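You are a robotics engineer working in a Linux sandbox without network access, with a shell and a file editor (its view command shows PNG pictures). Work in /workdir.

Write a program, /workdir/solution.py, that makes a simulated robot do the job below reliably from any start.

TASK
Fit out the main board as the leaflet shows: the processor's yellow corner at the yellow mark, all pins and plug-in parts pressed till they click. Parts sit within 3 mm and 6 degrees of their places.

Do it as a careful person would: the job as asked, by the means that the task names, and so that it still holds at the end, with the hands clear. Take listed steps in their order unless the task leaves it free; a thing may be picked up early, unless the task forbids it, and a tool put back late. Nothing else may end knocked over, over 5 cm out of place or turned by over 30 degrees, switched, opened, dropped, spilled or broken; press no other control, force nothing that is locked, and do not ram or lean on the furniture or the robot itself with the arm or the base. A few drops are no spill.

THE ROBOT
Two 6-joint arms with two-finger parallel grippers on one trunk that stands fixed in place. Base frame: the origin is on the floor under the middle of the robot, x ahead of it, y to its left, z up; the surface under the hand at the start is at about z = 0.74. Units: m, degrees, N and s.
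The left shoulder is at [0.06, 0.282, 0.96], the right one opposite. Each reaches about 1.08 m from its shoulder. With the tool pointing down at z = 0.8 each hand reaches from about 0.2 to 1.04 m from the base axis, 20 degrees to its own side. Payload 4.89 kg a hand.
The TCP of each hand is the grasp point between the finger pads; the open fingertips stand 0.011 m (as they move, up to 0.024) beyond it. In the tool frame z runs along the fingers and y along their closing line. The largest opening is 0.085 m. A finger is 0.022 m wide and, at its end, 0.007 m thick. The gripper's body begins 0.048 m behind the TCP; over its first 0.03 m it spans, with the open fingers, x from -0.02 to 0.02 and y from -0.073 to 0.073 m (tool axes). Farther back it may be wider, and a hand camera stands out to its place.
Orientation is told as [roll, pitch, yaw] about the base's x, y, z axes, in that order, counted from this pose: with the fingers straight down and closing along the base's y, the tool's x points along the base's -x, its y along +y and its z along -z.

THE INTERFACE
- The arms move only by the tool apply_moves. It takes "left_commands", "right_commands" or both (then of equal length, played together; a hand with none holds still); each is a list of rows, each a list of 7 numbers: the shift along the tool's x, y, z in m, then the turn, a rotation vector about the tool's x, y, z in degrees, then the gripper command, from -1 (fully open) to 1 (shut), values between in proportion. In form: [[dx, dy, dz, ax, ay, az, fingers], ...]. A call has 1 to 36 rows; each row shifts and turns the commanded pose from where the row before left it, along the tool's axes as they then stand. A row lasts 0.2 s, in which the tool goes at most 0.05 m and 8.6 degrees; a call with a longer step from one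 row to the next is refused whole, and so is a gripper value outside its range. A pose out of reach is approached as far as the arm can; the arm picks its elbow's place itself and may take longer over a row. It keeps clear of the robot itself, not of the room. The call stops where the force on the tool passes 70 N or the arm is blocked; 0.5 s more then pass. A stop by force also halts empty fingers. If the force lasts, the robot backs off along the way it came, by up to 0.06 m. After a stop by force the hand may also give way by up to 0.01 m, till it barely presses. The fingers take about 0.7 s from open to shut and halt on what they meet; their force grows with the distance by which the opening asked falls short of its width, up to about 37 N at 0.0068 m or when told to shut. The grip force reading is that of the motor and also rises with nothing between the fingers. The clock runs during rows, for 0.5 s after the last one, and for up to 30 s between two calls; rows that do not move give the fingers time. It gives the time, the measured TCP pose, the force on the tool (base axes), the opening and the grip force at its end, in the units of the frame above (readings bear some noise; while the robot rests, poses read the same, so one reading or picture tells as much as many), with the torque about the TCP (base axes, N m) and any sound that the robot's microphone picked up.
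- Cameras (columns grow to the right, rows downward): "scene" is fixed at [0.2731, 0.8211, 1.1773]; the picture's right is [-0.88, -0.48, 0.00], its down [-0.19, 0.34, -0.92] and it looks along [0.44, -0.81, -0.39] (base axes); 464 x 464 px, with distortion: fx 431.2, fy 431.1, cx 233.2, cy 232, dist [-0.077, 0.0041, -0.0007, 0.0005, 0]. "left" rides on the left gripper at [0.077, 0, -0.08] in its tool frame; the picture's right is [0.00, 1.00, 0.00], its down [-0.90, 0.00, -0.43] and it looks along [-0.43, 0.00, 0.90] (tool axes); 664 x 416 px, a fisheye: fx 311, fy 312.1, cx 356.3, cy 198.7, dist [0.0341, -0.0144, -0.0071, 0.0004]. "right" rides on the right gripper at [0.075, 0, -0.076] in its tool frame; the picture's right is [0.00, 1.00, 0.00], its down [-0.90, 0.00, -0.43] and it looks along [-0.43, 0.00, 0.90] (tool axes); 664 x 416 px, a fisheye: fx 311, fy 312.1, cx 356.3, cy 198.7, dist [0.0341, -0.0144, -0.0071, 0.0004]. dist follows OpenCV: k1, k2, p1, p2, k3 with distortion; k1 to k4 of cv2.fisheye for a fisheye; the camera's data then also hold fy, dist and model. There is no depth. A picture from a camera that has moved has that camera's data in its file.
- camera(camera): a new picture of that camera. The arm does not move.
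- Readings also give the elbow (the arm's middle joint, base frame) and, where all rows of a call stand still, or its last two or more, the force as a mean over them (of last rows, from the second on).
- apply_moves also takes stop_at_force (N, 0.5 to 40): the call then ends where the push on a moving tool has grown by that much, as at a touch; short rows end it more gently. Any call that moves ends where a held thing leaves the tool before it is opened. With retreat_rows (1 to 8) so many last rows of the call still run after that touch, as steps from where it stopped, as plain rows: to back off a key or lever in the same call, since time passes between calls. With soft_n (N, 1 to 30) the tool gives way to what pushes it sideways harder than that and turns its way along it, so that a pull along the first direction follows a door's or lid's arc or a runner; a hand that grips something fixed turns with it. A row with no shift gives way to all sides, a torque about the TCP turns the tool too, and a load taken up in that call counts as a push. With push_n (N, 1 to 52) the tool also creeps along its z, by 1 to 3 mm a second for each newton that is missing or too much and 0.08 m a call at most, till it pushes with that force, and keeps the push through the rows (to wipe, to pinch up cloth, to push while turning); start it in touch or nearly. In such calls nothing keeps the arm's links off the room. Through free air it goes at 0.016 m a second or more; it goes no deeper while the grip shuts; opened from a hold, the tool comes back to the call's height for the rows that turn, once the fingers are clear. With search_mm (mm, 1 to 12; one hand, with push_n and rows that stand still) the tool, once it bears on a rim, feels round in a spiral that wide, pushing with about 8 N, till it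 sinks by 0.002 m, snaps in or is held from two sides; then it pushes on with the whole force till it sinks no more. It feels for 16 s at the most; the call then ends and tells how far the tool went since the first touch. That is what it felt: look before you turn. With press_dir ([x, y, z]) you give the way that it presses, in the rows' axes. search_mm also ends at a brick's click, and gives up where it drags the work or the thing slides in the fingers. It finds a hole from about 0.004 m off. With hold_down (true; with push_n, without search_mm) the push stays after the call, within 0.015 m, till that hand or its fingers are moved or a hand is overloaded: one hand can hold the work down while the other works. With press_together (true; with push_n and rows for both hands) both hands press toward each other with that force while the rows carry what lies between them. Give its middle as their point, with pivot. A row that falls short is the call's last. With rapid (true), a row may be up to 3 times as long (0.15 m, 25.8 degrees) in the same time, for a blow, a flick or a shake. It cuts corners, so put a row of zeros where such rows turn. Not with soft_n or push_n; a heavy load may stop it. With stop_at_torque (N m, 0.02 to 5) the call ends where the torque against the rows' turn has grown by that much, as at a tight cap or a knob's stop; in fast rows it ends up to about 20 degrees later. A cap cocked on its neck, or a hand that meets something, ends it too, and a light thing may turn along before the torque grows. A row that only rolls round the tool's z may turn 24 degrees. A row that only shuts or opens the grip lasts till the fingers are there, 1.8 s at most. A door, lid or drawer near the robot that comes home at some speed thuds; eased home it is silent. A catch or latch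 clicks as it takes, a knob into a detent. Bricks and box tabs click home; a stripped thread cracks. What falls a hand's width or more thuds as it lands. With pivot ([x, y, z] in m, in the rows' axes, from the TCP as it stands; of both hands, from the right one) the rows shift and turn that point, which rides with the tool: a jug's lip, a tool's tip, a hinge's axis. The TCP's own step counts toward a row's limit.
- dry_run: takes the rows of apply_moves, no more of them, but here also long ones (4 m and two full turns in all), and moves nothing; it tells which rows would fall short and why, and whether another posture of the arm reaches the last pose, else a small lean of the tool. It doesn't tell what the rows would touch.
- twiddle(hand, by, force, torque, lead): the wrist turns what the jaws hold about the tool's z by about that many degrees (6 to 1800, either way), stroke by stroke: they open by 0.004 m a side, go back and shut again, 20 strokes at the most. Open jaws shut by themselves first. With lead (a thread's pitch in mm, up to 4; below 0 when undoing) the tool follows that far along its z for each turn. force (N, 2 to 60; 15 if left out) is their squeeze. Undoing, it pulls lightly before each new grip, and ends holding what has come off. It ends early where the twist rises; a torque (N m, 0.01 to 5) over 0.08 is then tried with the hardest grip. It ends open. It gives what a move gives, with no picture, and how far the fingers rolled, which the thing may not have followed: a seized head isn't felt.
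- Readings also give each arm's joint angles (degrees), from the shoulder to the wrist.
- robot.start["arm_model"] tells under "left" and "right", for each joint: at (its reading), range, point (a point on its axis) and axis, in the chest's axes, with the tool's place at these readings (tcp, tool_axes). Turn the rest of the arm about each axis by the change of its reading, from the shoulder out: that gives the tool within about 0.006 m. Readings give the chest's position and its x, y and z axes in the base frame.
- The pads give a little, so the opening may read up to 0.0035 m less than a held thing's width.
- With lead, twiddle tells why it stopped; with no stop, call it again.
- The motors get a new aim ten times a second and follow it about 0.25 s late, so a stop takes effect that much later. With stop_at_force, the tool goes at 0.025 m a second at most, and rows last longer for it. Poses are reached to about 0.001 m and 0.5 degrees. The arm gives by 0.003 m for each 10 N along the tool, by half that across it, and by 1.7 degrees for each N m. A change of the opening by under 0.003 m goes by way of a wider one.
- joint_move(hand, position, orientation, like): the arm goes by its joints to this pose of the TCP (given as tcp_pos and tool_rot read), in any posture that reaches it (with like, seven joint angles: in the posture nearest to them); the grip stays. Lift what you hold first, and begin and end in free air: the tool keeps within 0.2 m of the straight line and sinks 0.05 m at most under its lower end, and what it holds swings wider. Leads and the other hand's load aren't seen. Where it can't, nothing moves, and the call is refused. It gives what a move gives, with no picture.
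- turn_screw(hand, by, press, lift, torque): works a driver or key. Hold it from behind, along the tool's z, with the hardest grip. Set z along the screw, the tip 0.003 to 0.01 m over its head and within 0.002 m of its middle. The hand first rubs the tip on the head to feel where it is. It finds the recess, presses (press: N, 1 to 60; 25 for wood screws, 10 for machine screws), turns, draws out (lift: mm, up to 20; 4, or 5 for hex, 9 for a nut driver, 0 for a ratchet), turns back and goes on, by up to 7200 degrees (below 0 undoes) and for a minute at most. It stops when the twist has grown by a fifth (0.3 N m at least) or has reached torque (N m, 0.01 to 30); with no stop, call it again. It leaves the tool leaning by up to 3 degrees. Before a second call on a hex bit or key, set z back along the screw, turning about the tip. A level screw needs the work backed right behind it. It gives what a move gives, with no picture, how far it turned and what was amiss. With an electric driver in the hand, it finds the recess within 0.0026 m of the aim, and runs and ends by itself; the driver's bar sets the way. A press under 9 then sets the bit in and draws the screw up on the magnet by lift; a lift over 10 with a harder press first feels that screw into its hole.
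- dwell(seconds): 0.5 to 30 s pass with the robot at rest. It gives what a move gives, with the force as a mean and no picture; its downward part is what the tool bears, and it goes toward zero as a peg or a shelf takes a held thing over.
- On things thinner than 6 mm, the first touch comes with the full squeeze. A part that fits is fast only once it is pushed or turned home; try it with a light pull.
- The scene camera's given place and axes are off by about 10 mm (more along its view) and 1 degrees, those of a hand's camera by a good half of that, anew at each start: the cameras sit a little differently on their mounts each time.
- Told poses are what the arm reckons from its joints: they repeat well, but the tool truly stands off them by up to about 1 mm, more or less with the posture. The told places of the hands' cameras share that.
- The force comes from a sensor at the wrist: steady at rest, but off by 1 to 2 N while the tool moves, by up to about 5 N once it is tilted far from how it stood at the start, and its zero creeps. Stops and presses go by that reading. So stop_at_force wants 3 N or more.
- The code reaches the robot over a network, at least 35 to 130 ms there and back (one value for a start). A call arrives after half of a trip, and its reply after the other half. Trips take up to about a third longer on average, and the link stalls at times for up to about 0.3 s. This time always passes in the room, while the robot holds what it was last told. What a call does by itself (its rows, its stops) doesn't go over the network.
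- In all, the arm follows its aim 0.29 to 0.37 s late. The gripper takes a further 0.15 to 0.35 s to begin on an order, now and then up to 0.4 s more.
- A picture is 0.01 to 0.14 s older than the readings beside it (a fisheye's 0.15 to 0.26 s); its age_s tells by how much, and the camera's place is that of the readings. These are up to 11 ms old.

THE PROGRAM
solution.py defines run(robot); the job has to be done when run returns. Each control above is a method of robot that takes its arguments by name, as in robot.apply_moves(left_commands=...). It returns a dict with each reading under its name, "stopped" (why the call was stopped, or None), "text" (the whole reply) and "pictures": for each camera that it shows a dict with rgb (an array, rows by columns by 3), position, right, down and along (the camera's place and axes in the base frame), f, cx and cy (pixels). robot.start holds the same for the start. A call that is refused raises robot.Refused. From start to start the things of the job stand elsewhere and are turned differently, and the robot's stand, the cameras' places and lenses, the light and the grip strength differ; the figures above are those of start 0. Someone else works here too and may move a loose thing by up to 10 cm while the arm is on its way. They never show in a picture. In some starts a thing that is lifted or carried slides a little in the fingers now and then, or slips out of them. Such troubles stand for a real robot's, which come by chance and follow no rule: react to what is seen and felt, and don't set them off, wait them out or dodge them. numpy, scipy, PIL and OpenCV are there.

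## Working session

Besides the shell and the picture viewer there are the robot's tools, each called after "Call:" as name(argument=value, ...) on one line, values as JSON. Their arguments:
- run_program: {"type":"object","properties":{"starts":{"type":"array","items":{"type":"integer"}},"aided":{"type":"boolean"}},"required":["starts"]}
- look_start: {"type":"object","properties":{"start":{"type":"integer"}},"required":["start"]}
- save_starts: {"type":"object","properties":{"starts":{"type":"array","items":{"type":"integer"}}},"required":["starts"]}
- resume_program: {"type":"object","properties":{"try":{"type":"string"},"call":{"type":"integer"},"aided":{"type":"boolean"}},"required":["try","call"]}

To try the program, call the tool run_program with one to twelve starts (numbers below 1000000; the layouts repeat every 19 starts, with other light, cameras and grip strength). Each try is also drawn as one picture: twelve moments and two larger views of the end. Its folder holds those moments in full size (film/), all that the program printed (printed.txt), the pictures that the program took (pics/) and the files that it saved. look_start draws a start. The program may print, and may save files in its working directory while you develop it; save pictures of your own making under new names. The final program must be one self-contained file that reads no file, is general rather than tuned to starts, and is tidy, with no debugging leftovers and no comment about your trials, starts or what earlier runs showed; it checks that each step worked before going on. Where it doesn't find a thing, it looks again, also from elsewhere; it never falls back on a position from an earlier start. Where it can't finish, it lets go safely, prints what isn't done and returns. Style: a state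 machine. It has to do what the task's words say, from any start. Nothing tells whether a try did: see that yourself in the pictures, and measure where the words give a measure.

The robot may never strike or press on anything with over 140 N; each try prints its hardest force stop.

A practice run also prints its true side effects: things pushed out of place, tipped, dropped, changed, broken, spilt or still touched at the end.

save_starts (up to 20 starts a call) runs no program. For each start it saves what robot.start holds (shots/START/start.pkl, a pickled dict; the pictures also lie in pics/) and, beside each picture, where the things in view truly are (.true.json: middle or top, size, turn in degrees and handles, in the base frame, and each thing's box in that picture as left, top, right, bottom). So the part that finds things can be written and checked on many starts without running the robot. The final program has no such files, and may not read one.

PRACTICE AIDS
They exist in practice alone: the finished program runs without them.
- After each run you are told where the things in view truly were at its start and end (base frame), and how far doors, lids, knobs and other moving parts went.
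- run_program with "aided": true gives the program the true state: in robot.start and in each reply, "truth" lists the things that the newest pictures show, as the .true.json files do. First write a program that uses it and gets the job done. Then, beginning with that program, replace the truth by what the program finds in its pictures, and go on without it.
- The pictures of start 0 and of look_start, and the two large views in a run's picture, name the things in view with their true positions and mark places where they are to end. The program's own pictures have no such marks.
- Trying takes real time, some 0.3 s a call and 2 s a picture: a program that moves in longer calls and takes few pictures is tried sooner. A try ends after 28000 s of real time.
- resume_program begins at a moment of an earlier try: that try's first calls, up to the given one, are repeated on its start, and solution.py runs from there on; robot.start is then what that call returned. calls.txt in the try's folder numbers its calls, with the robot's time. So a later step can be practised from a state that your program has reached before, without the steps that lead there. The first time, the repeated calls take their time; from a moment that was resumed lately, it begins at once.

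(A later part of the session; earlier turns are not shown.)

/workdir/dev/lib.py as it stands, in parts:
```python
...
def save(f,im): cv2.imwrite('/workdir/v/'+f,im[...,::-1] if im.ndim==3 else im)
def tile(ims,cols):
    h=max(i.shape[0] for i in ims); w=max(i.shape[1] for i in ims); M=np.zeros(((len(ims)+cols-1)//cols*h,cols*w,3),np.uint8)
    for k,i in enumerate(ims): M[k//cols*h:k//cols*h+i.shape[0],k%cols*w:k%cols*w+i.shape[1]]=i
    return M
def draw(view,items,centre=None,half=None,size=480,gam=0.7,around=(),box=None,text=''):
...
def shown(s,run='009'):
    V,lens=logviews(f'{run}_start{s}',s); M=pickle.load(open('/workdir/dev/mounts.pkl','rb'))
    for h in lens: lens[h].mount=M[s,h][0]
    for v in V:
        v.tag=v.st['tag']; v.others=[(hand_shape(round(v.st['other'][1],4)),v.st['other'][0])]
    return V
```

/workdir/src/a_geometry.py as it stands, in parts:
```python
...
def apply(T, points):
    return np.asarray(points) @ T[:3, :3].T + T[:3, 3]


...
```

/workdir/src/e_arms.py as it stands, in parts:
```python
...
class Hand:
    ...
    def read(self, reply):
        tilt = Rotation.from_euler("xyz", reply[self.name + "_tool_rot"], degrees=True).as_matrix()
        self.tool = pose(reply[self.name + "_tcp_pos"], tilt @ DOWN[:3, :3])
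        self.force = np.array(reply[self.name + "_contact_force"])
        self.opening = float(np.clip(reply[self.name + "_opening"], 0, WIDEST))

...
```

```bash
cd /workdir && cat src/c_vision.py src/e_arms.py
```

```text
# ---------------------------------------------------------------- pictures

OPPONENT = np.array([[0.2, 0.2, 0.2], [0.8, -0.8, 0.0], [0.4, 0.4, -0.8]], np.float32)


class Lens:
    """A hand's fisheye camera: its intrinsics and its pose in the tool frame."""

    def __init__(self, picture, tool):
        self.focus = np.array([picture["f"], picture["fy"]])
        self.centre = np.array([picture["cx"], picture["cy"]])
        self.bend = np.r_[np.array(picture["dist"])[::-1], 1.0]
        self.size = np.array(picture["rgb"].shape[1::-1])
        self.told = inverse(tool) @ told_place(picture)
        self.mount = self.told.copy()
        self.balance = np.ones(3)

    def pixels(self, points):
        radius = np.hypot(points[..., 0], points[..., 1]) + 1e-12
        angle = np.arctan2(radius, points[..., 2])
        scale = angle * np.polyval(self.bend, angle ** 2) / radius
        return points[..., :2] * scale[..., None] * self.focus + self.centre

    def rays(self, pixels):
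        flat = (pixels - self.centre) / self.focus
        bent = angle = np.hypot(flat[..., 0], flat[..., 1]) + 1e-12
        for _ in range(5):
            angle = bent / np.polyval(self.bend, np.minimum(angle, 1.4) ** 2)
        return np.concatenate([flat * (np.sin(angle) / bent)[..., None], np.cos(angle)[..., None]], -1)

    def shows(self, pixels, margin=3):
        return np.all((pixels > margin) & (pixels < self.size - 1 - margin), -1) \
            & (np.linalg.norm((pixels - self.centre) / self.focus, axis=-1) < 1.06)


def told_place(picture):
    return frame(picture["position"], picture["along"], picture["down"])


def sample(image, pixels):
    rows = pixels.reshape(-1, 2).astype(np.float32)
    padded = np.resize(rows, (-(-max(len(rows), 1) // 1024), 1024, 2))
    values = cv2.remap(image, padded, None, cv2.INTER_LINEAR, borderMode=cv2.BORDER_REPLICATE)
    return values.reshape((-1,) + image.shape[2:])[:len(rows)].reshape(pixels.shape[:-1] + image.shape[2:])


class View:
    """A picture with the pose and the opening of the hand that took it."""

    def __init__(self, picture, lens, opening):
        self.rgb, self.lens, self.opening = picture["rgb"], lens, opening
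        self.tool = told_place(picture) @ inverse(lens.told)
        self.others = []

    @property
    def place(self):
        return self.tool @ self.lens.mount

    @property
    def eye(self):
        return self.place[:3, 3]

    @property
    def hands(self):
        return [(hand_shape(self.opening), self.tool)] + self.others

    def pixels(self, points):
        return self.lens.pixels(apply(inverse(self.place), points))

    def rays(self, pixels):
        return self.lens.rays(pixels) @ self.place[:3, :3].T

    def opponent(self):
        smooth = cv2.GaussianBlur(self.rgb.astype(np.float32), (0, 0), 0.6)
        return cv2.transform(smooth, (OPPONENT * self.lens.balance).astype(np.float32))


def trace(scene, eye, rays):
    """What the rays meet in a list of (shape, pose): depth, index in the list (or -1), colour and normal."""
    depth, which = np.full(len(rays), np.inf), np.full(len(rays), -1)
    colour, normal = np.full((len(rays), 3), 125.0), np.zeros((len(rays), 3))
    for index, (shape, T) in enumerate(scene):
        reach, owner, facing = shape.cast(apply(inverse(T), eye), rays @ T[:3, :3])
        nearer = reach < depth
        depth[nearer], which[nearer] = reach[nearer], index
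        colour[nearer], normal[nearer] = shape.colours[owner[nearer]], facing[nearer] @ T[:3, :3].T
    return depth, which, colour, normal


class Edges:
    """The visible edges of a shape in one view, each point with the steps in colour found across it."""

    def __init__(self, view, shape, T, around, reach):
        eye = view.eye
        points, along = shape.outline_from(apply(inverse(T), eye))
        points, along = apply(T, points), along @ T[:3, :3].T
        pixels = view.pixels(points)
        run = view.pixels(points + along * 1e-4) - pixels
        distance = np.linalg.norm(points - eye, axis=1)
        extent = np.linalg.norm(run, axis=1) * 1e4
        keep = view.lens.shows(pixels) & (extent * distance > 0.3 * view.lens.focus[0])
        points, pixels, distance, extent = points[keep], pixels[keep], distance[keep], extent[keep]
        across = unit(run[keep])[:, ::-1] * (1, -1)

        offsets = np.array([-1.6, -0.45, 0.45, 1.6])[:, None, None]
        others = [(other, place) for other, place in around if other is not shape]
        found = trace([(shape, T)] + others, eye, view.rays(pixels + offsets * across).reshape(-1, 3))
        depth, which, colour, normal = [a.reshape((4, len(points)) + a.shape[1:]) for a in found]
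        own = (which == 0) & (np.abs(depth - distance) < 0.02 * distance)
        hidden = np.any(depth < distance * 0.97, 0) | np.any((which > 0) & (depth < distance - 0.5 * MM), 0)
        contrast = (colour[2] - colour[1]) @ OPPONENT.T
        strong = np.linalg.norm(contrast, axis=1) > 28
        crease = np.sum(normal[1] * normal[2], 1) < 0.7
        plain = np.all(colour[0] == colour[1], 1) & np.all(colour[3] == colour[2], 1)
        keep = (own[1] | own[2]) & ~hidden & (strong | crease)
        inner = own[1] & own[2] & np.all(colour[1] == colour[2], 1)
        weight = np.where(inner, 0.3, 1.0) * np.where(plain, 1.0, 0.3) * np.minimum(1, extent * shape.step / 3)

        self.view = view
        self.points = apply(inverse(T), points[keep])
        self.pixels, self.across, self.weight = pixels[keep], across[keep], weight[keep]
        self.find_steps(unit(contrast[keep]), strong[keep], reach)

    def find_steps(self, contrast, strong, reach):
        offsets = np.arange(-reach - 1, reach + 1.01, 0.5)
        line = self.pixels[:, None] + offsets[:, None] * self.across[:, None]
        side = self.across[:, None, ::-1] * (1, -1)
        image = self.view.opponent()
        profile = (sample(image, line - side) + sample(image, line) + sample(image, line + side)) / 3
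        slope = profile[:, 2:] - profile[:, :-2]
        size, signed = np.linalg.norm(slope, axis=2), np.einsum("nkc,nc->nk", slope, contrast)
        size = np.where(strong[:, None], np.where(signed > 0, np.sqrt(size * np.abs(signed)), 0), size)
        before, here, after = size[:, :-2], size[:, 1:-1], size[:, 2:]
        peak = (here > before) & (here >= after)
        exact = offsets[2:-2] + 0.25 * (after - before) / np.maximum(2 * here - before - after, 1e-6)
        best = np.argsort(-here * peak, axis=1)[:, :4]
        height = np.take_along_axis(here * peak, best, 1)
        self.steps = np.clip(np.take_along_axis(exact, best, 1), -reach - 1, reach + 1)
        self.trust = height ** 2 / (height ** 2 + 4.0 ** 2 + (0.4 * height[:, :1]) ** 2)

    def pull(self, T, spread):
        """For the shape at T: its points, how each moves in the picture, its miss in pixels, and its match."""
        points = apply(T, self.points)
        nudged = self.view.pixels(points + np.vstack([np.zeros(3), np.eye(3) * 1e-5])[:, None])
        slope = np.sum((nudged[1:] - nudged[0]) * self.across, -1).T / 1e-5
        miss = self.steps - np.sum((nudged[0] - self.pixels) * self.across, 1)[:, None]
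        match = self.trust * np.exp(-0.5 * (miss / spread) ** 2)
        return points, slope, np.sum(miss * match ** 2, 1) / (np.sum(match ** 2, 1) + 1e-12), match.max(1)

    def equations(self, T, spread, centre):
        """Normal equations for a twist of the shape about centre."""
        points, slope, miss, match = self.pull(T, spread)
        rows = np.hstack([slope, np.cross(points - centre, slope)])
        weighted = rows * (self.weight * match / (match + 0.3) / spread ** 2)[:, None]
        return weighted.T @ rows, weighted.T @ miss

    def score(self, T):
        return np.array([np.sum(self.weight * self.pull(T, 0.9)[3]), np.sum(self.weight)])


def spreads(reach):
    return np.geomspace(max(reach / 2, 0.9), max(reach / 6, 0.6), 5)


class Fit:
    """A shape moved from a first guess till its edges lie on those in the views.

    slack holds how far the guess may be off, in mm along and in degrees about the three axes.
    The score is the share of the edges that were found where they should be.
    """

    def __init__(self, shape, guess, views, slack, around=(), reaches=(6, 3, 2), centre=None, axes=np.eye(3)):
        self.pose = guess
        self.centre = apply(guess, shape.middle) if centre is None else centre
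        self.basis = np.kron(np.eye(2), axes) * np.r_[np.array(slack[:3]) * MM, np.radians(slack[3:])]
        moved = np.zeros(6)
        for reach in reaches:
            self.edges = [Edges(v, shape, self.pose, list(around) + v.hands, reach) for v in views]
            for spread in spreads(reach):
                matrix, vector = self.equations(spread, self.centre + self.basis[:3] @ moved)
                self.doubt = np.linalg.inv(self.basis.T @ matrix @ self.basis + np.eye(6))
                moved += self.doubt @ (self.basis.T @ vector - moved)
                self.pose = twisted(guess, self.basis @ moved, self.centre)
        self.matched, self.seen = sum(e.score(self.pose) for e in self.edges)
        self.score = self.matched / (self.seen + 5)

    def equations(self, spread, centre):
        terms = [e.equations(self.pose, spread, centre) for e in self.edges]
        return [0.3 * sum(column) for column in zip(*terms)]


def skew(v):
    return np.cross(np.eye(3), v)


def twist_between(A, B, centre):
    """The twist about centre that takes A to B."""
    step = B @ inverse(A)
    return np.r_[apply(step, centre) - centre, rotation_vector(step)]


def rough_mount(lens, views):
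    """Sets the lens on its mount by the dark faces of the open fingers, which stand out in a blend of pictures."""
    mixed = copy.copy(views[0])
    mixed.rgb, mixed.others = np.sort([v.rgb for v in views], axis=0)[-3:].mean(0), []
    light = cv2.GaussianBlur(np.log(mixed.rgb.mean(2) + 10).astype(np.float32), (0, 0), 1.5)
    half, tip = mixed.opening / MM / 2, finger_reach(mixed.opening) / MM
    pairs = [((-9, y, tip - z), (-13.5, y, tip - z)) for y in (-half, half) for z in range(6, 36, 4)] \
        + [((x, y, tip - 2), (x, y, tip + 2.5)) for y in (-half, half) for x in range(-6, 7, 2)] \
        + [((9, y, tip - z), (9, y * (1 + 4 / half), tip - z + 1.5)) for y in (-half, half) for z in range(6, 36, 6)]
    seen = apply(inverse(lens.told), np.array(pairs) * MM)
    offsets = np.mgrid[-15:15.1:1.0, -15:15.1:1.0, -32:32.1:2.0].reshape(3, -1).T * MM
    dark, bright = sample(light, lens.pixels(seen - offsets[:, None, None])).transpose(2, 0, 1)
    lens.mount = lens.told @ pose(offsets[np.minimum(bright - dark, 0.6).mean(1).argmax()])
    fingers = Fit(hand_shape(mixed.opening), mixed.tool, [mixed], (2, 2, 3, 0.3, 0.3, 0.3), reaches=(4, 3, 2),
                  centre=mixed.eye)
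    lens.mount = inverse(fingers.pose) @ mixed.place
    return fingers.score


def fine_mount(lens, views, board):
    """Sets the lens on its mount so that the fingers and the board agree in all views; gives the board's pose."""
    play = np.diag(np.r_[[0.3 * MM] * 3, np.radians([0.05] * 3)] ** 2)
    for reaches in ((8, 4, 2), (3, 2)):
        centre = board[:3, 3]
        known = np.r_[[10 * MM] * 3, np.radians([0.5] * 3), [0.3 * MM + 0.01] * 3, np.radians([0.05, 0.05, 5])] ** -2
        matrix, vector = np.diag(known), np.zeros(12)
        vector[:6] = known[:6] * twist_between(lens.mount, lens.told, np.zeros(3))
        vector[9:11] = known[9:11] * np.cross(board[:3, 2], Z)[:2]
        for view in views:
            R, tcp = view.tool[:3, :3], view.tool[:3, 3]
            sightings = [(Fit(hand_shape(view.opening), view.tool, [view], (1, 1, 1, 0.3, 0.3, 0.3), reaches=reaches[1:],
                              centre=tcp), view.tool, tcp, 0),
                         (Fit(BOARD, board, [view], (3, 3, 3, 0.6, 0.6, 1), reaches=reaches), board, centre, 1)]
            for found, expected, about, on_board in sightings:
                if found.score > 0.3:
                    H, g = found.equations(0.6, about)
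                    g = g + H @ twist_between(expected, found.pose, about)
                    soften = np.linalg.inv(np.eye(6) + H @ play * (1 if on_board else 0.2))
                    J = np.hstack([-np.block([[R, -skew(about - tcp) @ R], [0 * R, R]]), on_board * np.eye(6)])
                    matrix, vector = matrix + J.T @ soften @ H @ J, vector + J.T @ soften @ g
        change = np.linalg.solve(matrix, vector)
        lens.mount = twisted(lens.mount, change[:6], np.zeros(3))
        board = twisted(board, change[6:], centre)
    return board


# ---------------------------------------------------------------- the arms

WIDEST = 0.085
SHOULDER = np.array([0.06, -0.42, 0.96])
UPPER_ARM, FOREARM, WRIST_OFFSET, WRIST_LINK, TOOL_LENGTH = 0.425, 0.392, 0.134, 0.1, 0.242
JOINT_RANGES = np.array([(-60, 100), (-40, 85), (12, 158), (-60, 267), (14, 166), (-172, 172)])
ROW_SHIFT, ROW_TURN, MOST_ROWS = 0.045, 8.3, 36


def dot(a, b):
    return np.sum(a * b, -1)


class Hand:
    """One arm with its gripper and its camera, as last read."""

    def __init__(self, name, start):
        self.name = name
        self.side = 1 if name == "left" else -1
        self.read(start)
        self.lens = Lens(start["pictures"][name], self.tool)
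        self.asked = WIDEST
        self.part = None

    def read(self, reply):
        tilt = Rotation.from_euler("xyz", reply[self.name + "_tool_rot"], degrees=True).as_matrix()
        self.tool = pose(reply[self.name + "_tcp_pos"], tilt @ DOWN[:3, :3])
        self.force = np.array(reply[self.name + "_contact_force"])
        self.opening = float(np.clip(reply[self.name + "_opening"], 0, WIDEST))

    def posture(self, tools):
        """For tool poses: the joint angles (NaN out of reach), and balls (centre, radius) that fill the arm."""
        mirror = np.array([1, -self.side, 1])
        tool_x, tool_z, place = [tools[..., :3, column] * mirror for column in (0, 2, 3)]
        wrist = place - TOOL_LENGTH * tool_z
        out = wrist - SHOULDER
        with np.errstate(invalid="ignore"):
            swing = np.arctan2(out[..., 1], out[..., 0]) - np.arcsin(WRIST_OFFSET / np.hypot(out[..., 0], out[..., 1]))
            ahead = np.stack([np.cos(swing), np.sin(swing), 0 * swing], -1)
            across = np.cross(Z, ahead)
            strut = unit(np.cross(tool_z, across))
            heel = out - WRIST_LINK * strut
            far, high = dot(heel, ahead), heel[..., 2]
            bend = np.arccos((far ** 2 + high ** 2 - UPPER_ARM ** 2 - FOREARM ** 2) / (2 * UPPER_ARM * FOREARM))
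            lean = np.arctan2(far, high) - np.arctan2(FOREARM * np.sin(bend), UPPER_ARM + FOREARM * np.cos(bend))
            joints = np.degrees(np.stack([
                swing, lean, bend, lean + bend + np.arctan2(strut[..., 2], dot(strut, ahead)),
                np.arccos(dot(tool_z, across)),
                np.arctan2(dot(np.cross(-strut, tool_x), tool_z), dot(-strut, tool_x))], -1))
        elbow = SHOULDER + UPPER_ARM * (ahead * np.sin(lean)[..., None] + Z * np.cos(lean)[..., None])
        heel = heel + SHOULDER
        limbs = [(SHOULDER + WRIST_OFFSET * across, elbow + WRIST_OFFSET * across, 0.065, 7),
                 (elbow, heel - WRIST_OFFSET * across, 0.055, 8),
                 (heel - 0.15 * across, heel, 0.052, 4), (heel - 0.02 * strut, wrist, 0.052, 3),
                 (wrist - 0.02 * tool_z, place - 0.125 * tool_z, 0.048, 4)]
        centres = [(a + (b - a) * share) * mirror for a, b, _, count in limbs for share in np.linspace(0, 1, count)]
        return joints, np.stack(centres, -2), np.concatenate([[radius] * count for _, _, radius, count in limbs])

    def leeway(self, tools):
        """How many degrees the joint nearest to its limit has left; below zero the pose is out of reach."""
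        joints = self.posture(tools)[0]
        return np.nan_to_num(np.minimum(joints - JOINT_RANGES[:, 0], JOINT_RANGES[:, 1] - joints).min(-1), nan=-99)


def divided(poses, step=ROW_SHIFT, degrees=ROW_TURN):
    """The same way with poses put in between, so that no step is too long."""
    way = [poses[0]]
    for A, B in zip(poses, poses[1:]):
        count = max(1, int(np.ceil(max(distance_between(A, B) / step, angle_between(A, B) / degrees))))
        way += [blend(A, B, (k + 1) / count) for k in range(count)]
    return way


def rows_along(way, opening):
    fingers = float(np.clip(1 - 2 * opening / WIDEST, -1, 1))
    steps = [inverse(A) @ B for A, B in zip(way, way[1:])]
    return [[*map(float, step[:3, 3]), *map(float, np.degrees(rotation_vector(step))), fingers] for step in steps]


class Rig:
    """The robot's controls, in terms of poses in the base frame."""

    def __init__(self, robot):
        self.robot = robot
        self.left, self.right = self.hands = [Hand(name, robot.start) for name in ("left", "right")]
        self.heard = ""

    def other(self, hand):
        return self.right if hand is self.left else self.left

    def note(self, reply):
        for hand in self.hands:
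            hand.read(reply)
        self.heard += reply["text"]
        return reply

    def play(self, ways, rest=0, step=ROW_SHIFT, degrees=ROW_TURN, **options):
        """Moves each hand through its list of poses, then rests for some rows; gives why it stopped, if it did."""
        ways = {hand: divided([hand.tool] + list(way), step, degrees) for hand, way in ways.items()}
        length = max(2, max(len(way) for way in ways.values()) + rest)
        rows = {hand.name + "_commands": rows_along(way + way[-1:] * (length - len(way)), hand.asked)
                for hand, way in ways.items()}
        for first in range(0, length - 1, MOST_ROWS):
            commands = {key: value[first:first + MOST_ROWS] for key, value in rows.items()}
            stopped = self.note(self.robot.apply_moves(**commands, **options))["stopped"]
            if stopped:
                return stopped
        return None

    def picture(self, hand):
        return View(self.robot.camera(camera=hand.name)["pictures"][hand.name], hand.lens, round(hand.opening, 4))
```

```bash
cd /workdir && cat dev/lib.py dev/build.py dev/io_.py dev/truth.py dev/ortho.py exp/*.py v/mont.py
```

```text
import glob,os,pickle,sys,json,time
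os.environ.setdefault('OPENBLAS_NUM_THREADS','1')
for _f in sorted(glob.glob('/workdir/src/[a-y]_*.py')): exec(compile(open(_f).read(),_f,'exec'))
np.set_printoptions(precision=2,suppress=True,linewidth=170)
def toolpose(st,h): return pose(st[h+'_tcp_pos'],Rotation.from_euler('xyz',st[h+'_tool_rot'],degrees=True).as_matrix()@DOWN[:3,:3])
def mklens(start,h):
    if isinstance(start,int): start=pickle.load(open(f'/workdir/shots/{start}/start.pkl','rb'))
    return Lens(start['pictures'][h],toolpose(start,h))
def save(f,im): cv2.imwrite('/workdir/v/'+f,im[...,::-1] if im.ndim==3 else im)
def tile(ims,cols):
    h=max(i.shape[0] for i in ims); w=max(i.shape[1] for i in ims); M=np.zeros(((len(ims)+cols-1)//cols*h,cols*w,3),np.uint8)
    for k,i in enumerate(ims): M[k//cols*h:k//cols*h+i.shape[0],k%cols*w:k%cols*w+i.shape[1]]=i
    return M
def draw(view,items,centre=None,half=None,size=480,gam=0.7,around=(),box=None,text=''):
    if box is None:
        c=view.pixels(np.array(centre)); r=half/np.linalg.norm(centre-view.eye)*view.lens.focus[0]; box=(c[0]-r,c[1]-r,c[0]+r,c[1]+r)
    s=size/(box[2]-box[0]); H=int((box[3]-box[1])*s)
    im=cv2.warpAffine(view.rgb,np.array([[s,0,-s*box[0]],[0,s,-s*box[1]]]),(size,H),flags=cv2.INTER_CUBIC)
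    im=(255*(im/255.)**gam).astype(np.uint8)
    for shape,T in items:
        ar=[a for a in list(around)+view.hands if a[0] is not shape]
        e=Edges(view,shape,T,ar,2); m=e.pull(T,0.9)[3]
        for p,a,w,k in zip(e.pixels,e.across,e.weight,m):
            t=np.array([a[1],-a[0]])*min(0.8,4/s); q=[tuple(np.round(((p+d)-box[:2])*s*16).astype(int)) for d in (-t,t)]
            cv2.line(im,q[0],q[1],(0,255,0) if k>0.4 else (255,0,255),1,cv2.LINE_AA,4)
    cv2.putText(im,text,(3,14),0,0.5,(255,255,0),1)
    return im
def show6(T): return np.r_[T[:3,3]*1e3,np.degrees(rotation_vector(T))]
def logviews(run,start):
    L=pickle.load(open(f'/workdir/runs/{run}/log.pkl','rb')); lens={h:mklens(start,h) for h in('left','right')}; V=[]
    for r in L:
        (h,p),=r['pictures'].items(); v=View(p,lens[h],r['st'][h+'_opening']); v.hand=h; v.st=r['st']; V.append(v)
    return V,lens
def baviews(run,start):
    sys.path.insert(0,'/workdir/dev'); import base
    fs,cc,_=pickle.load(open(f'/workdir/runs/{run}/ba.pkl','rb')); lens={h:mklens(start,h) for h in('left','right')}; V=[]
    for f,c in zip(fs,cc):
        if '000_' in f: continue
        h='left' if 'left' in f else 'right'; p=json.load(open('/workdir/'+f[:-4]+'.json')); p['rgb']=c.rgb
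        v=View(p,lens[h],0.0853); v.tool=pose(c.p,c.R)@inverse(lens[h].mount); v.hand=h; v.name=f[-13:]; V.append(v)
    return V,lens
def facefit(shape,obs,reach=3,only=None,prior=1.5,quiet=False):
    """obs: list of (view,T,around). prints face positions of each solid."""
    data={}
    for v,T,around in obs:
        e=Edges(v,shape,T,[a for a in list(around)+v.hands if a[0] is not shape],reach)
        pts,slope,_,_=e.pull(T,1); slope=slope@T[:3,:3]
        done=np.zeros(len(pts),bool)
        for k,s in list(enumerate(shape.solids))[::-1]:
            if not s.sharp: continue
            q=apply(inverse(s.place),e.points); g=slope@s.place[:3,:3]; tol=2e-5
            inz=(q[:,2]>s.span[0]-tol)&(q[:,2]<s.span[1]+tol)
            cols=[(np.abs(q[:,2]-z)<tol)*g[:,2] for z in s.span]
            if s.radius:
                d=q[:,:2]-s.outline.mean(0); on=inz&(np.abs(np.linalg.norm(d,axis=1)-s.radius)<tol)
                cols+=[g[:,0],g[:,1],np.sum(unit(d)*g[:,:2],1)/2]
            else:
                st,run,out=s.sides(); D=q[:,:2]@out[:,:2].T-np.sum(out[:,:2]*st,1); on=inz&(np.abs(D.max(1))<tol)
                cols+=[(np.abs(D[:,j])<tol)*(g@out[j]) for j in range(len(out))]
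            on&=~done; done|=on
            if on.any(): data.setdefault(k,[]).append((np.array(cols).T[on]*MM,e.steps[on],e.trust[on],e.weight[on]))
    res={}
    for k in sorted(data):
        if only is not None and k not in only: continue
        s=shape.solids[k]; J,S,Tr,W=[np.concatenate(c) for c in zip(*data[k])]; x=np.zeros(J.shape[1])
        for sp in list(np.geomspace(reach/2,0.5,8))+[0.5]*3:
            miss=S-(J@x)[:,None]; m=Tr*np.exp(-.5*(miss/sp)**2); r=(miss*m**2).sum(1)/((m**2).sum(1)+1e-12); w=W*m.max(1)/(m.max(1)+.3)/sp**2*0.1
            A=J.T@(J*w[:,None])+np.eye(len(x))/prior**2; x+=np.linalg.solve(A,J.T@(w*r)-x/prior**2)
        sd=np.sqrt(np.diag(np.linalg.inv(A))); f=lambda a,d:('%.2f'%a if d<0.12 else '%.1f?'%a if d<0.5 else '(%.1f)'%a)
        o=s.place[:3,3]*1e3; ax=s.place[:3,:3]; nm=lambda n:'xyz'[np.abs(n).argmax()]
        def val(n,off): # n: world dir, off: along n
            sg=np.sign(n[np.abs(n).argmax()]); return sg*(off+n@o)
        txt=nm(ax[:,2])+'[%s %s]'%tuple(f(val(ax[:,2],s.span[i]*1e3+x[i]),sd[i]) for i in (0,1))
        if s.radius:
            c=s.outline.mean(0)*1e3; txt+=' c %s %s d %s'%(f(val(ax[:,0],c[0]+x[2]),sd[2]),f(val(ax[:,1],c[1]+x[3]),sd[3]),f(2e3*s.radius+x[4],sd[4]))
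        else:
            st,run,out=s.sides(); vs=[]
            for j in range(len(out)):
                n=ax@out[j]; vs.append((nm(n) if np.abs(n).max()>.999 else '/',val(n,out[j,:2]@st[j]*1e3+x[2+j]) if np.abs(n).max()>.999 else x[2+j],sd[2+j]))
            for a in 'xyz/':
                u=sorted((b,c) for n,b,c in vs if n==a)
                if u: txt+=' %s[%s]'%(a,' '.join(f(*t) for t in u))+('c%.2f w%.2f'%((u[0][0]+u[1][0])/2,u[1][0]-u[0][0]) if len(u)==2 and a!='/' else '')
        if not quiet: print(k,s.colour,txt,'m%.2f'%np.average(m.max(1),weights=W))
        res[k]=x
    return res
sys.path.insert(0,'/workdir/dev')
def srun(s): return ('007' if s<10 else '008')+f'_start{s}'
def struth(s):
    L=pickle.load(open(f'/workdir/runs/{srun(s)}/log.pkl','rb')); T={}
    for l in L:
        for t in l['truth']: T[(t['name'],tuple(t['centre']))]=t
    return [T[k] for k in sorted(T)]
def boardpose(tr):
    t=[t for t in tr if t['name']=='main board'][0]; return pose((*t['centre'][:2],BOARD_Z),turn(Z,t['yaw'])[:3,:3])
def mounterr(l): return show6(inverse(l.told)@l.mount)
MATS=[(x/100,y/100) for x,y in zip([76,66,71,66,61,71,66,61,71,66,76,66,86,61,66,61,66,76,66],[4,4,14,14,9,9,4,9,4,4,4,4,4,4,4,4,4,14,4])]
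def survey(s):
    V,lens=logviews(srun(s),s); M=pickle.load(open('/workdir/dev/mounts.pkl','rb'))
    for h in lens: lens[h].mount=M[s,h][0]
    return V,lens,M[s,'right'][1]
def orthov(V,c,w,h,res,z=0.748,pw=30,step=0.05):
    u,v=np.meshgrid((np.arange(int(w/res))+.5)*res-w/2,h/2-(np.arange(int(h/res))+.5)*res)
    P=np.dstack([c[0]+v,c[1]-u,0*u+z]); acc=np.zeros(P.shape); W=np.zeros(P.shape[:2])
    for vw in V:
        px=vw.pixels(P); m=vw.lens.shows(px)&~((px[...,1]>245)&(np.abs(px[...,0]-vw.lens.centre[0])>75))&(px[...,1]<370)
        d=unit(vw.eye-P)[...,2]; wt=m*d**pw; acc+=cv2.remap(vw.rgb,px.astype(np.float32),None,cv2.INTER_CUBIC)*wt[...,None]; W+=wt
    im=(255*(acc/(W[...,None]+1e-40)/255.)**0.75).astype(np.uint8)
    if step:
        ov=im.copy(); H,Wd=im.shape[:2]
        for k in range(-40,60):
            x=int(round(Wd/2-(k*step-c[1])/res-.5)); y=int(round(H/2-(k*step-c[0])/res-.5))
            if 0<=x<Wd: cv2.line(ov,(x,0),(x,H),(255,255,0),1); cv2.putText(im,'%d'%round(k*step*1e3),(x+2,12),0,0.4,(255,0,0),1)
            if 0<=y<H: cv2.line(ov,(0,y),(Wd,y),(255,255,0),1); cv2.putText(im,'%d'%round(k*step*1e3),(2,y-2),0,0.4,(255,0,0),1)
        im=cv2.addWeighted(im,0.85,ov,0.15,0)
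    return im
def shown(s,run='009'):
    V,lens=logviews(f'{run}_start{s}',s); M=pickle.load(open('/workdir/dev/mounts.pkl','rb'))
    for h in lens: lens[h].mount=M[s,h][0]
    for v in V:
        v.tag=v.st['tag']; v.others=[(hand_shape(round(v.st['other'][1],4)),v.st['other'][0])]
    return V
import glob,sys
# python3 dev/build.py            -> final program from src/
# python3 dev/build.py exp/x.py   -> src (without z_) + experiment
fs=sorted(glob.glob('/workdir/src/[a-z]_*.py'))
if len(sys.argv)>1: fs=fs+sys.argv[1:]
open('/workdir/solution.py','w').write(''.join(open(f).read() for f in fs))
compile(open('/workdir/solution.py').read(),'solution.py','exec'); print(len(open('/workdir/solution.py').readlines()),'lines')
import json,cv2,glob,numpy as np
from base import *
def load(f):
    f=f[:-4] if f.endswith('.png') else f
    p=json.load(open(f+'.json')); p['rgb']=cv2.imread(f+'.png')[...,::-1].copy(); return p
def rect(c,o,ex,ey,w,h,res,interp=cv2.INTER_CUBIC):
    u,v=np.meshgrid((np.arange(int(w/res))+.5)*res-w/2,(np.arange(int(h/res))+.5)*res-h/2)
    P=np.array(o)+u[...,None]*np.array(ex)+v[...,None]*np.array(ey)
    uv=c.project(P).astype(np.float32)
    return cv2.remap(c.rgb,uv[...,0],uv[...,1],interp)
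def save(f,im): cv2.imwrite(f,im[...,::-1] if im.ndim==3 else im)
import json
def truth(s):
    T={}
    for c in ['scene','left','right']:
        for t in json.load(open(f'/workdir/shots/{s%19}/pics/000_{c}.true.json'))['things']:
            T[(t['name'],tuple(t['centre']))]=t
    return [T[k] for k in sorted(T)]
import sys; sys.path.insert(0,'/workdir/dev')
from io_ import *
def gmask(c):
    m=np.zeros(c.rgb.shape[:2],np.uint8); m[3:-3,3:-3]=1
    yy,xx=np.mgrid[:416,:664]; m[np.hypot(xx-c.K[0,2],yy-c.K[1,2])>330]=0
    m[(yy>235)&((np.abs(xx-c.K[0,2])>75))]=0; m[yy>355]=0
    return m
def ortho(cams,o,ex,ey,w,h,res,pw=12):
    u,v=np.meshgrid((np.arange(int(round(w/res)))+.5)*res-w/2,h/2-(np.arange(int(round(h/res)))+.5)*res)
    P=np.array(o)+u[...,None]*np.array(ex)+v[...,None]*np.array(ey); n=np.cross(ex,ey)
    acc=np.zeros(P.shape); W=np.zeros(P.shape[:2])
    for c in cams:
        uv=c.project(P).astype(np.float32); im=cv2.remap(c.rgb,uv[...,0],uv[...,1],cv2.INTER_CUBIC); m=cv2.remap(gmask(c),uv[...,0],uv[...,1],cv2.INTER_NEAREST)
        d=c.p-P; L=np.linalg.norm(d,axis=-1); wt=m*np.maximum(d@n/L,0)**pw/L**4
        acc+=im*wt[...,None]; W+=wt
    return (acc/(W[...,None]+1e-30)).astype(np.uint8)
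def grid(im,cx,cy,res,step=0.01,gam=0.7):
    im=(255*(im/255.)**gam).astype(np.uint8); h,w=im.shape[:2]; ov=im.copy()
    for k in range(-40,40):
        x=int(round(w/2+(k*step-cx)/res-.5)); y=int(round(h/2-(k*step-cy)/res-.5))
        if 0<=x<w: cv2.line(ov,(x,0),(x,h),(255,255,0),1); cv2.putText(im,'%d'%round(k*step*1e3),(x+2,12),0,0.4,(255,255,0),1)
        if 0<=y<h: cv2.line(ov,(0,y),(w,y),(255,255,0),1); cv2.putText(im,'%d'%round(k*step*1e3),(2,y-2),0,0.4,(255,255,0),1)
    return cv2.addWeighted(im,0.8,ov,0.2,0)

import os,pickle,time
def run(robot):
    s=int(os.getcwd().split('start')[-1])%19; t0=time.time()
    M=pickle.load(open('/workdir/dev/mounts.pkl','rb'))
    rig=Rig(robot); log=[]; L,R=rig.left,rig.right
    for h in rig.hands: h.lens.mount=M[s,h.name][0]
    def shot(h,tag):
        r=robot.camera(camera=h.name); o=rig.other(h)
        log.append({'pictures':r['pictures'],'st':{h.name+'_opening':h.opening,'tag':tag,'other':(o.tool,o.opening)},'truth':r.get('truth')})
    def park(h): return pose((0.45,0.4*h.side,1.0),DOWN[:3,:3])
    # name, hand, x, y, closing heading, width, opening, tip z, drop place
    J={18:[('cpu',R,.675,-.131,91,38,56,.7555,(.42,-.15)),('cooler',R,.749,-.223,97,56,78,.764,(.42,-.28)),('memory',R,.514,-.187,1,4,24,.766,(.40,-.03)),
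           ('square',L,.428,.139,119,28,50,.747,(.36,.16)),('switch',L,.459,.023,92,17,40,.753,(.36,.08)),('buzzer',L,.788,.223,90,14,36,.752,(.36,.22)),('narrow',L,.82,.33,3,14,36,.750,(.36,.30))],
       1:[('pin',R,.618,-.126,90,13,32,.776,(.42,-.15)),('disk',L,.586,.316,0,7,28,.773,(.42,.28)),('security',L,.587,.266,0,7,28,.763,(.42,.22)),('boot',L,.587,.216,0,8,28,.773,(.42,.16)),('cell',L,.541,.216,0,3,22,.7585,(.42,.10))],
       4:[('sound',L,.380,.080,172,60,85,.7425,(.38,.1))],
       5:[('network',L,.496,.287,48,60,85,.7425,(.40,.2))]}[s]
    for name,h,x,y,hd,w,op,tz,drop in J:
        o=rig.other(h); rig.play({o:[park(o)]})
        hd=(hd-90+90)%180-90
        if abs(hd)>80: hd=-90*h.side*-1 if False else hd
        Rm=(turn(Z,hd)@DOWN)[:3,:3]; G=pose((x,y,tz+finger_reach(w*MM)),Rm)
        h.asked=op*MM; rig.play({h:[lifted(G,0.12)]},rest=2); shot(h,name+' pre')
        rig.play({h:[lifted(G,0.05)]},rest=2); shot(h,name+' pre')
        st=rig.play({h:[G]},rest=1,stop_at_force=8)
        h.asked=0; rig.play({h:[]},rest=7); shot(h,name+' grip'); w0=h.opening
        rig.play({h:[lifted(G,0.04)]},step=0.01); rig.play({h:[lifted(G,0.15)]},rest=2); shot(h,name+' up')
        print(name,st,'opening %.1f %.1f'%(w0*1e3,h.opening*1e3),h.force)
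        sg=-h.side; P=np.array([0.45,0.0,1.02]); big=name in('cooler','memory','sound','network')
        zh=np.array([0,sg*np.sin(np.radians(50)),-np.cos(np.radians(50))]); zo=unit([0,-sg,-1.]); xo=unit([0,sg,-1.])
        O=frame((0,0,0),zo,np.cross(zo,xo)); O[:3,3]=P-apply(O,(0.04,0,0.11 if big else 0.06))
        H=frame(P-zh*0.03,zh,Y); j=h.posture(H)[0][5]
        first=H@turn(Z,-j-140)
        a=H@turn(Z,-j); 
        rig.play({h:[pose((0.45,0.15*h.side,1.0),h.tool[:3,:3]),a,first]}); rig.play({o:[O@shift(z=-80),O]})
        for k in range(6):
            st=rig.play({h:[first@turn(Z,57*k)]},rest=2); shot(o,name+' show')
        shot(h,name+' held'); print('  ',st,'%.1f'%(h.opening*1e3))
        rig.play({o:[O@shift(z=-80),park(o)],h:[a]})
        rig.play({h:[pose((*drop,0.84),DOWN[:3,:3])]}); h.asked=0.085; rig.play({h:[]},rest=5); rig.play({h:[pose((*drop,0.95),DOWN[:3,:3])]})
    for h in rig.hands:
        o=rig.other(h); rig.play({o:[park(o)]})
        for y in (0.25,0.1):
            rig.play({h:[pose((0.45,y*h.side,0.9),(turn(Y,10)@DOWN)[:3,:3])]},rest=2); shot(h,'end')
    pickle.dump(log,open('log.pkl','wb')); print('real',time.time()-t0); print(set(re.findall(r'[^.\n]*(?:thud|click|hear|sound)[^.\n]*',re.sub(r'truth.*','',rig.heard))))

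import os,pickle,time
def camera_pose(hand, eye, pitch, yaw=0.0):
    R = turn(Z, yaw) @ turn(Y, pitch) @ DOWN
    return pose(np.array(eye) - apply(R, hand.lens.mount[:3, 3]), R[:3, :3])
def run(robot):
    s=int(os.getcwd().split('start')[-1])%19; t0=time.time()
    mx=[76,66,71,66,61,71,66,61,71,66,76,66,86,61,66,61,66,76,66][s]/100; my=[4,4,14,14,9,9,4,9,4,4,4,4,4,4,4,4,4,14,4][s]/100
    rig=Rig(robot); log=[]; truth={}
    def shot(h):
        r=robot.camera(camera=h.name); log.append({'pictures':r['pictures'],'st':{h.name+'_opening':h.opening},'truth':r.get('truth')})
    for col,rows in ((0,(-0.24,-0.07,0.10)),(1,(0.10,-0.07,-0.24))):
        for x in rows:
            st=rig.play({rig.left:[camera_pose(rig.left,(mx+x,my+0.27-0.18*col,1.01),15)],rig.right:[camera_pose(rig.right,(mx+x,my-0.09-0.18*col,1.01),15)]},rest=2)
            if st: print(st)
            shot(rig.left); shot(rig.right)
    b=[t for l in log for t in l['truth'] if t['name']=='main board'][0]['centre']
    for h in rig.hands:
        o=rig.other(h); rig.play({o:[pose((0.45,0.45*o.side,1.0),DOWN[:3,:3])]})
        for yaw,op in ((-70,0.085),(20,0.05),(110,0.02)):
            yaw*=-h.side; h.asked=op
            st=rig.play({h:[camera_pose(h,np.r_[b[:2],0.93]-0.05*apply(turn(Z,yaw),X),5,yaw)]},rest=2)
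            if st: print(st)
            shot(h)
        h.asked=0.085
    pickle.dump(log,open('log.pkl','wb')); print('real',time.time()-t0)
import sys,cv2,numpy as np
out=sys.argv[1]; cols=int(sys.argv[2]); sc=float(sys.argv[3]); ims=[cv2.resize(cv2.imread(f),None,fx=sc,fy=sc,interpolation=cv2.INTER_CUBIC if sc>1 else cv2.INTER_AREA) for f in sys.argv[4:]]
h=max(i.shape[0] for i in ims); w=max(i.shape[1] for i in ims); rows=(len(ims)+cols-1)//cols
M=np.zeros((rows*h,cols*w,3),np.uint8)
for k,i in enumerate(ims):
    M[k//cols*h:k//cols*h+i.shape[0],k%cols*w:k%cols*w+i.shape[1]]=i
    cv2.putText(M,'/'.join(sys.argv[4+k].split('/')[-3:]),(k%cols*w+3,k//cols*h+12),0,0.4,(0,255,255),1)
cv2.imwrite(out,M)
```

```bash
cd /workdir && cat > /tmp/a.py <<'E'
exec(open('/workdir/dev/lib.py').read())
V=shown(18)
print([(i,v.tag,v.hand) for i,v in enumerate(V)])
def crops(V,name,half=0.04,size=400,off=0.0):
    ims=[]
    for v in V:
        if v.tag==name+' show':
            H=v.others[0][1]; ims.append(draw(v,[],apply(H,(0,0,off)),half,size))
    return ims
save('m.png',tile(crops(V,'cpu',0.035,off=0.02)+crops(V,'cooler',0.065,off=0.02),4))
E
python3 /tmp/a.py
```

```text
[(0, 'cpu pre', 'right'), (1, 'cpu pre', 'right'), (2, 'cpu grip', 'right'), (3, 'cpu up', 'right'), (4, 'cpu show', 'left'), (5, 'cpu show', 'left'), (6, 'cpu show', 'left'), (7, 'cpu show', 'left'), (8, 'cpu show', 'left'), (9, 'cpu show', 'left'), (10, 'cpu held', 'right'), (11, 'cooler pre', 'right'), (12, 'cooler pre', 'right'), (13, 'cooler grip', 'right'), (14, 'cooler up', 'right'), (15, 'cooler show', 'left'), (16, 'cooler show', 'left'), (17, 'cooler show', 'left'), (18, 'cooler show', 'left'), (19, 'cooler show', 'left'), (20, 'cooler show', 'left'), (21, 'cooler held', 'right'), (22, 'memory pre',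 'right'), (23, 'memory pre', 'right'), (24, 'memory grip', 'right'), (25, 'memory up', 'right'), (26, 'memory show', 'left'), (27, 'memory show', 'left'), (28, 'memory show', 'left'), (29, 'memory show', 'left'), (30, 'memory show', 'left'), (31, 'memory show', 'left'), (32, 'memory held', 'right'), (33, 'square pre', 'left'), (34, 'square pre', 'left'), (35, 'square grip', 'left'), (36, 'square up', 'left'), (37, 'square show', 'right'), (38, 'square show', 'right'), (39, 'square show', 'right'), (40, 'square show', 'right'), (41, 'square show', 'right'), (42, 'square show', 'right'), (43, 'square held', 'left'), (44, 'switch pre', 'left'), (45, 'switch pre', 'left'), (46, 'switch grip', 'left'), (47, 'switch up', 'left'), (48, 'switch show', 'right'), (49, 'switch show', 'right'), (50, 'switch show', 'right'), (51, 'switch show', 'right'), (52, 'switch show', 'right'), (53, 'switch show', 'right'), (54, 'switch held', 'left'), (55, 'buzzer pre', 'left'), (56, 'buzzer pre', 'left'), (57, 'buzzer grip', 'left'), (58, 'buzzer up', 'left'), (59, 'buzzer show', 'right'), (60, 'buzzer show', 'right'), (61, 'buzzer show', 'right'), (62, 'buzzer show', 'right'), (63, 'buzzer show', 'right'), (64, 'buzzer show', 'right'), (65, 'buzzer held', 'left'), (66, 'narrow pre', 'left'), (67, 'narrow pre', 'left'), (68, 'narrow grip', 'left'), (69, 'narrow up', 'left'), (70, 'narrow show', 'right'), (71, 'narrow show', 'right'), (72, 'narrow show', 'right'), (73, 'narrow show', 'right'), (74, 'narrow show', 'right'), (75, 'narrow show', 'right'), (76, 'narrow held', 'left'), (77, 'end', 'left'), (78, 'end', 'left'), (79, 'end', 'right'), (80, 'end', 'right')]
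```

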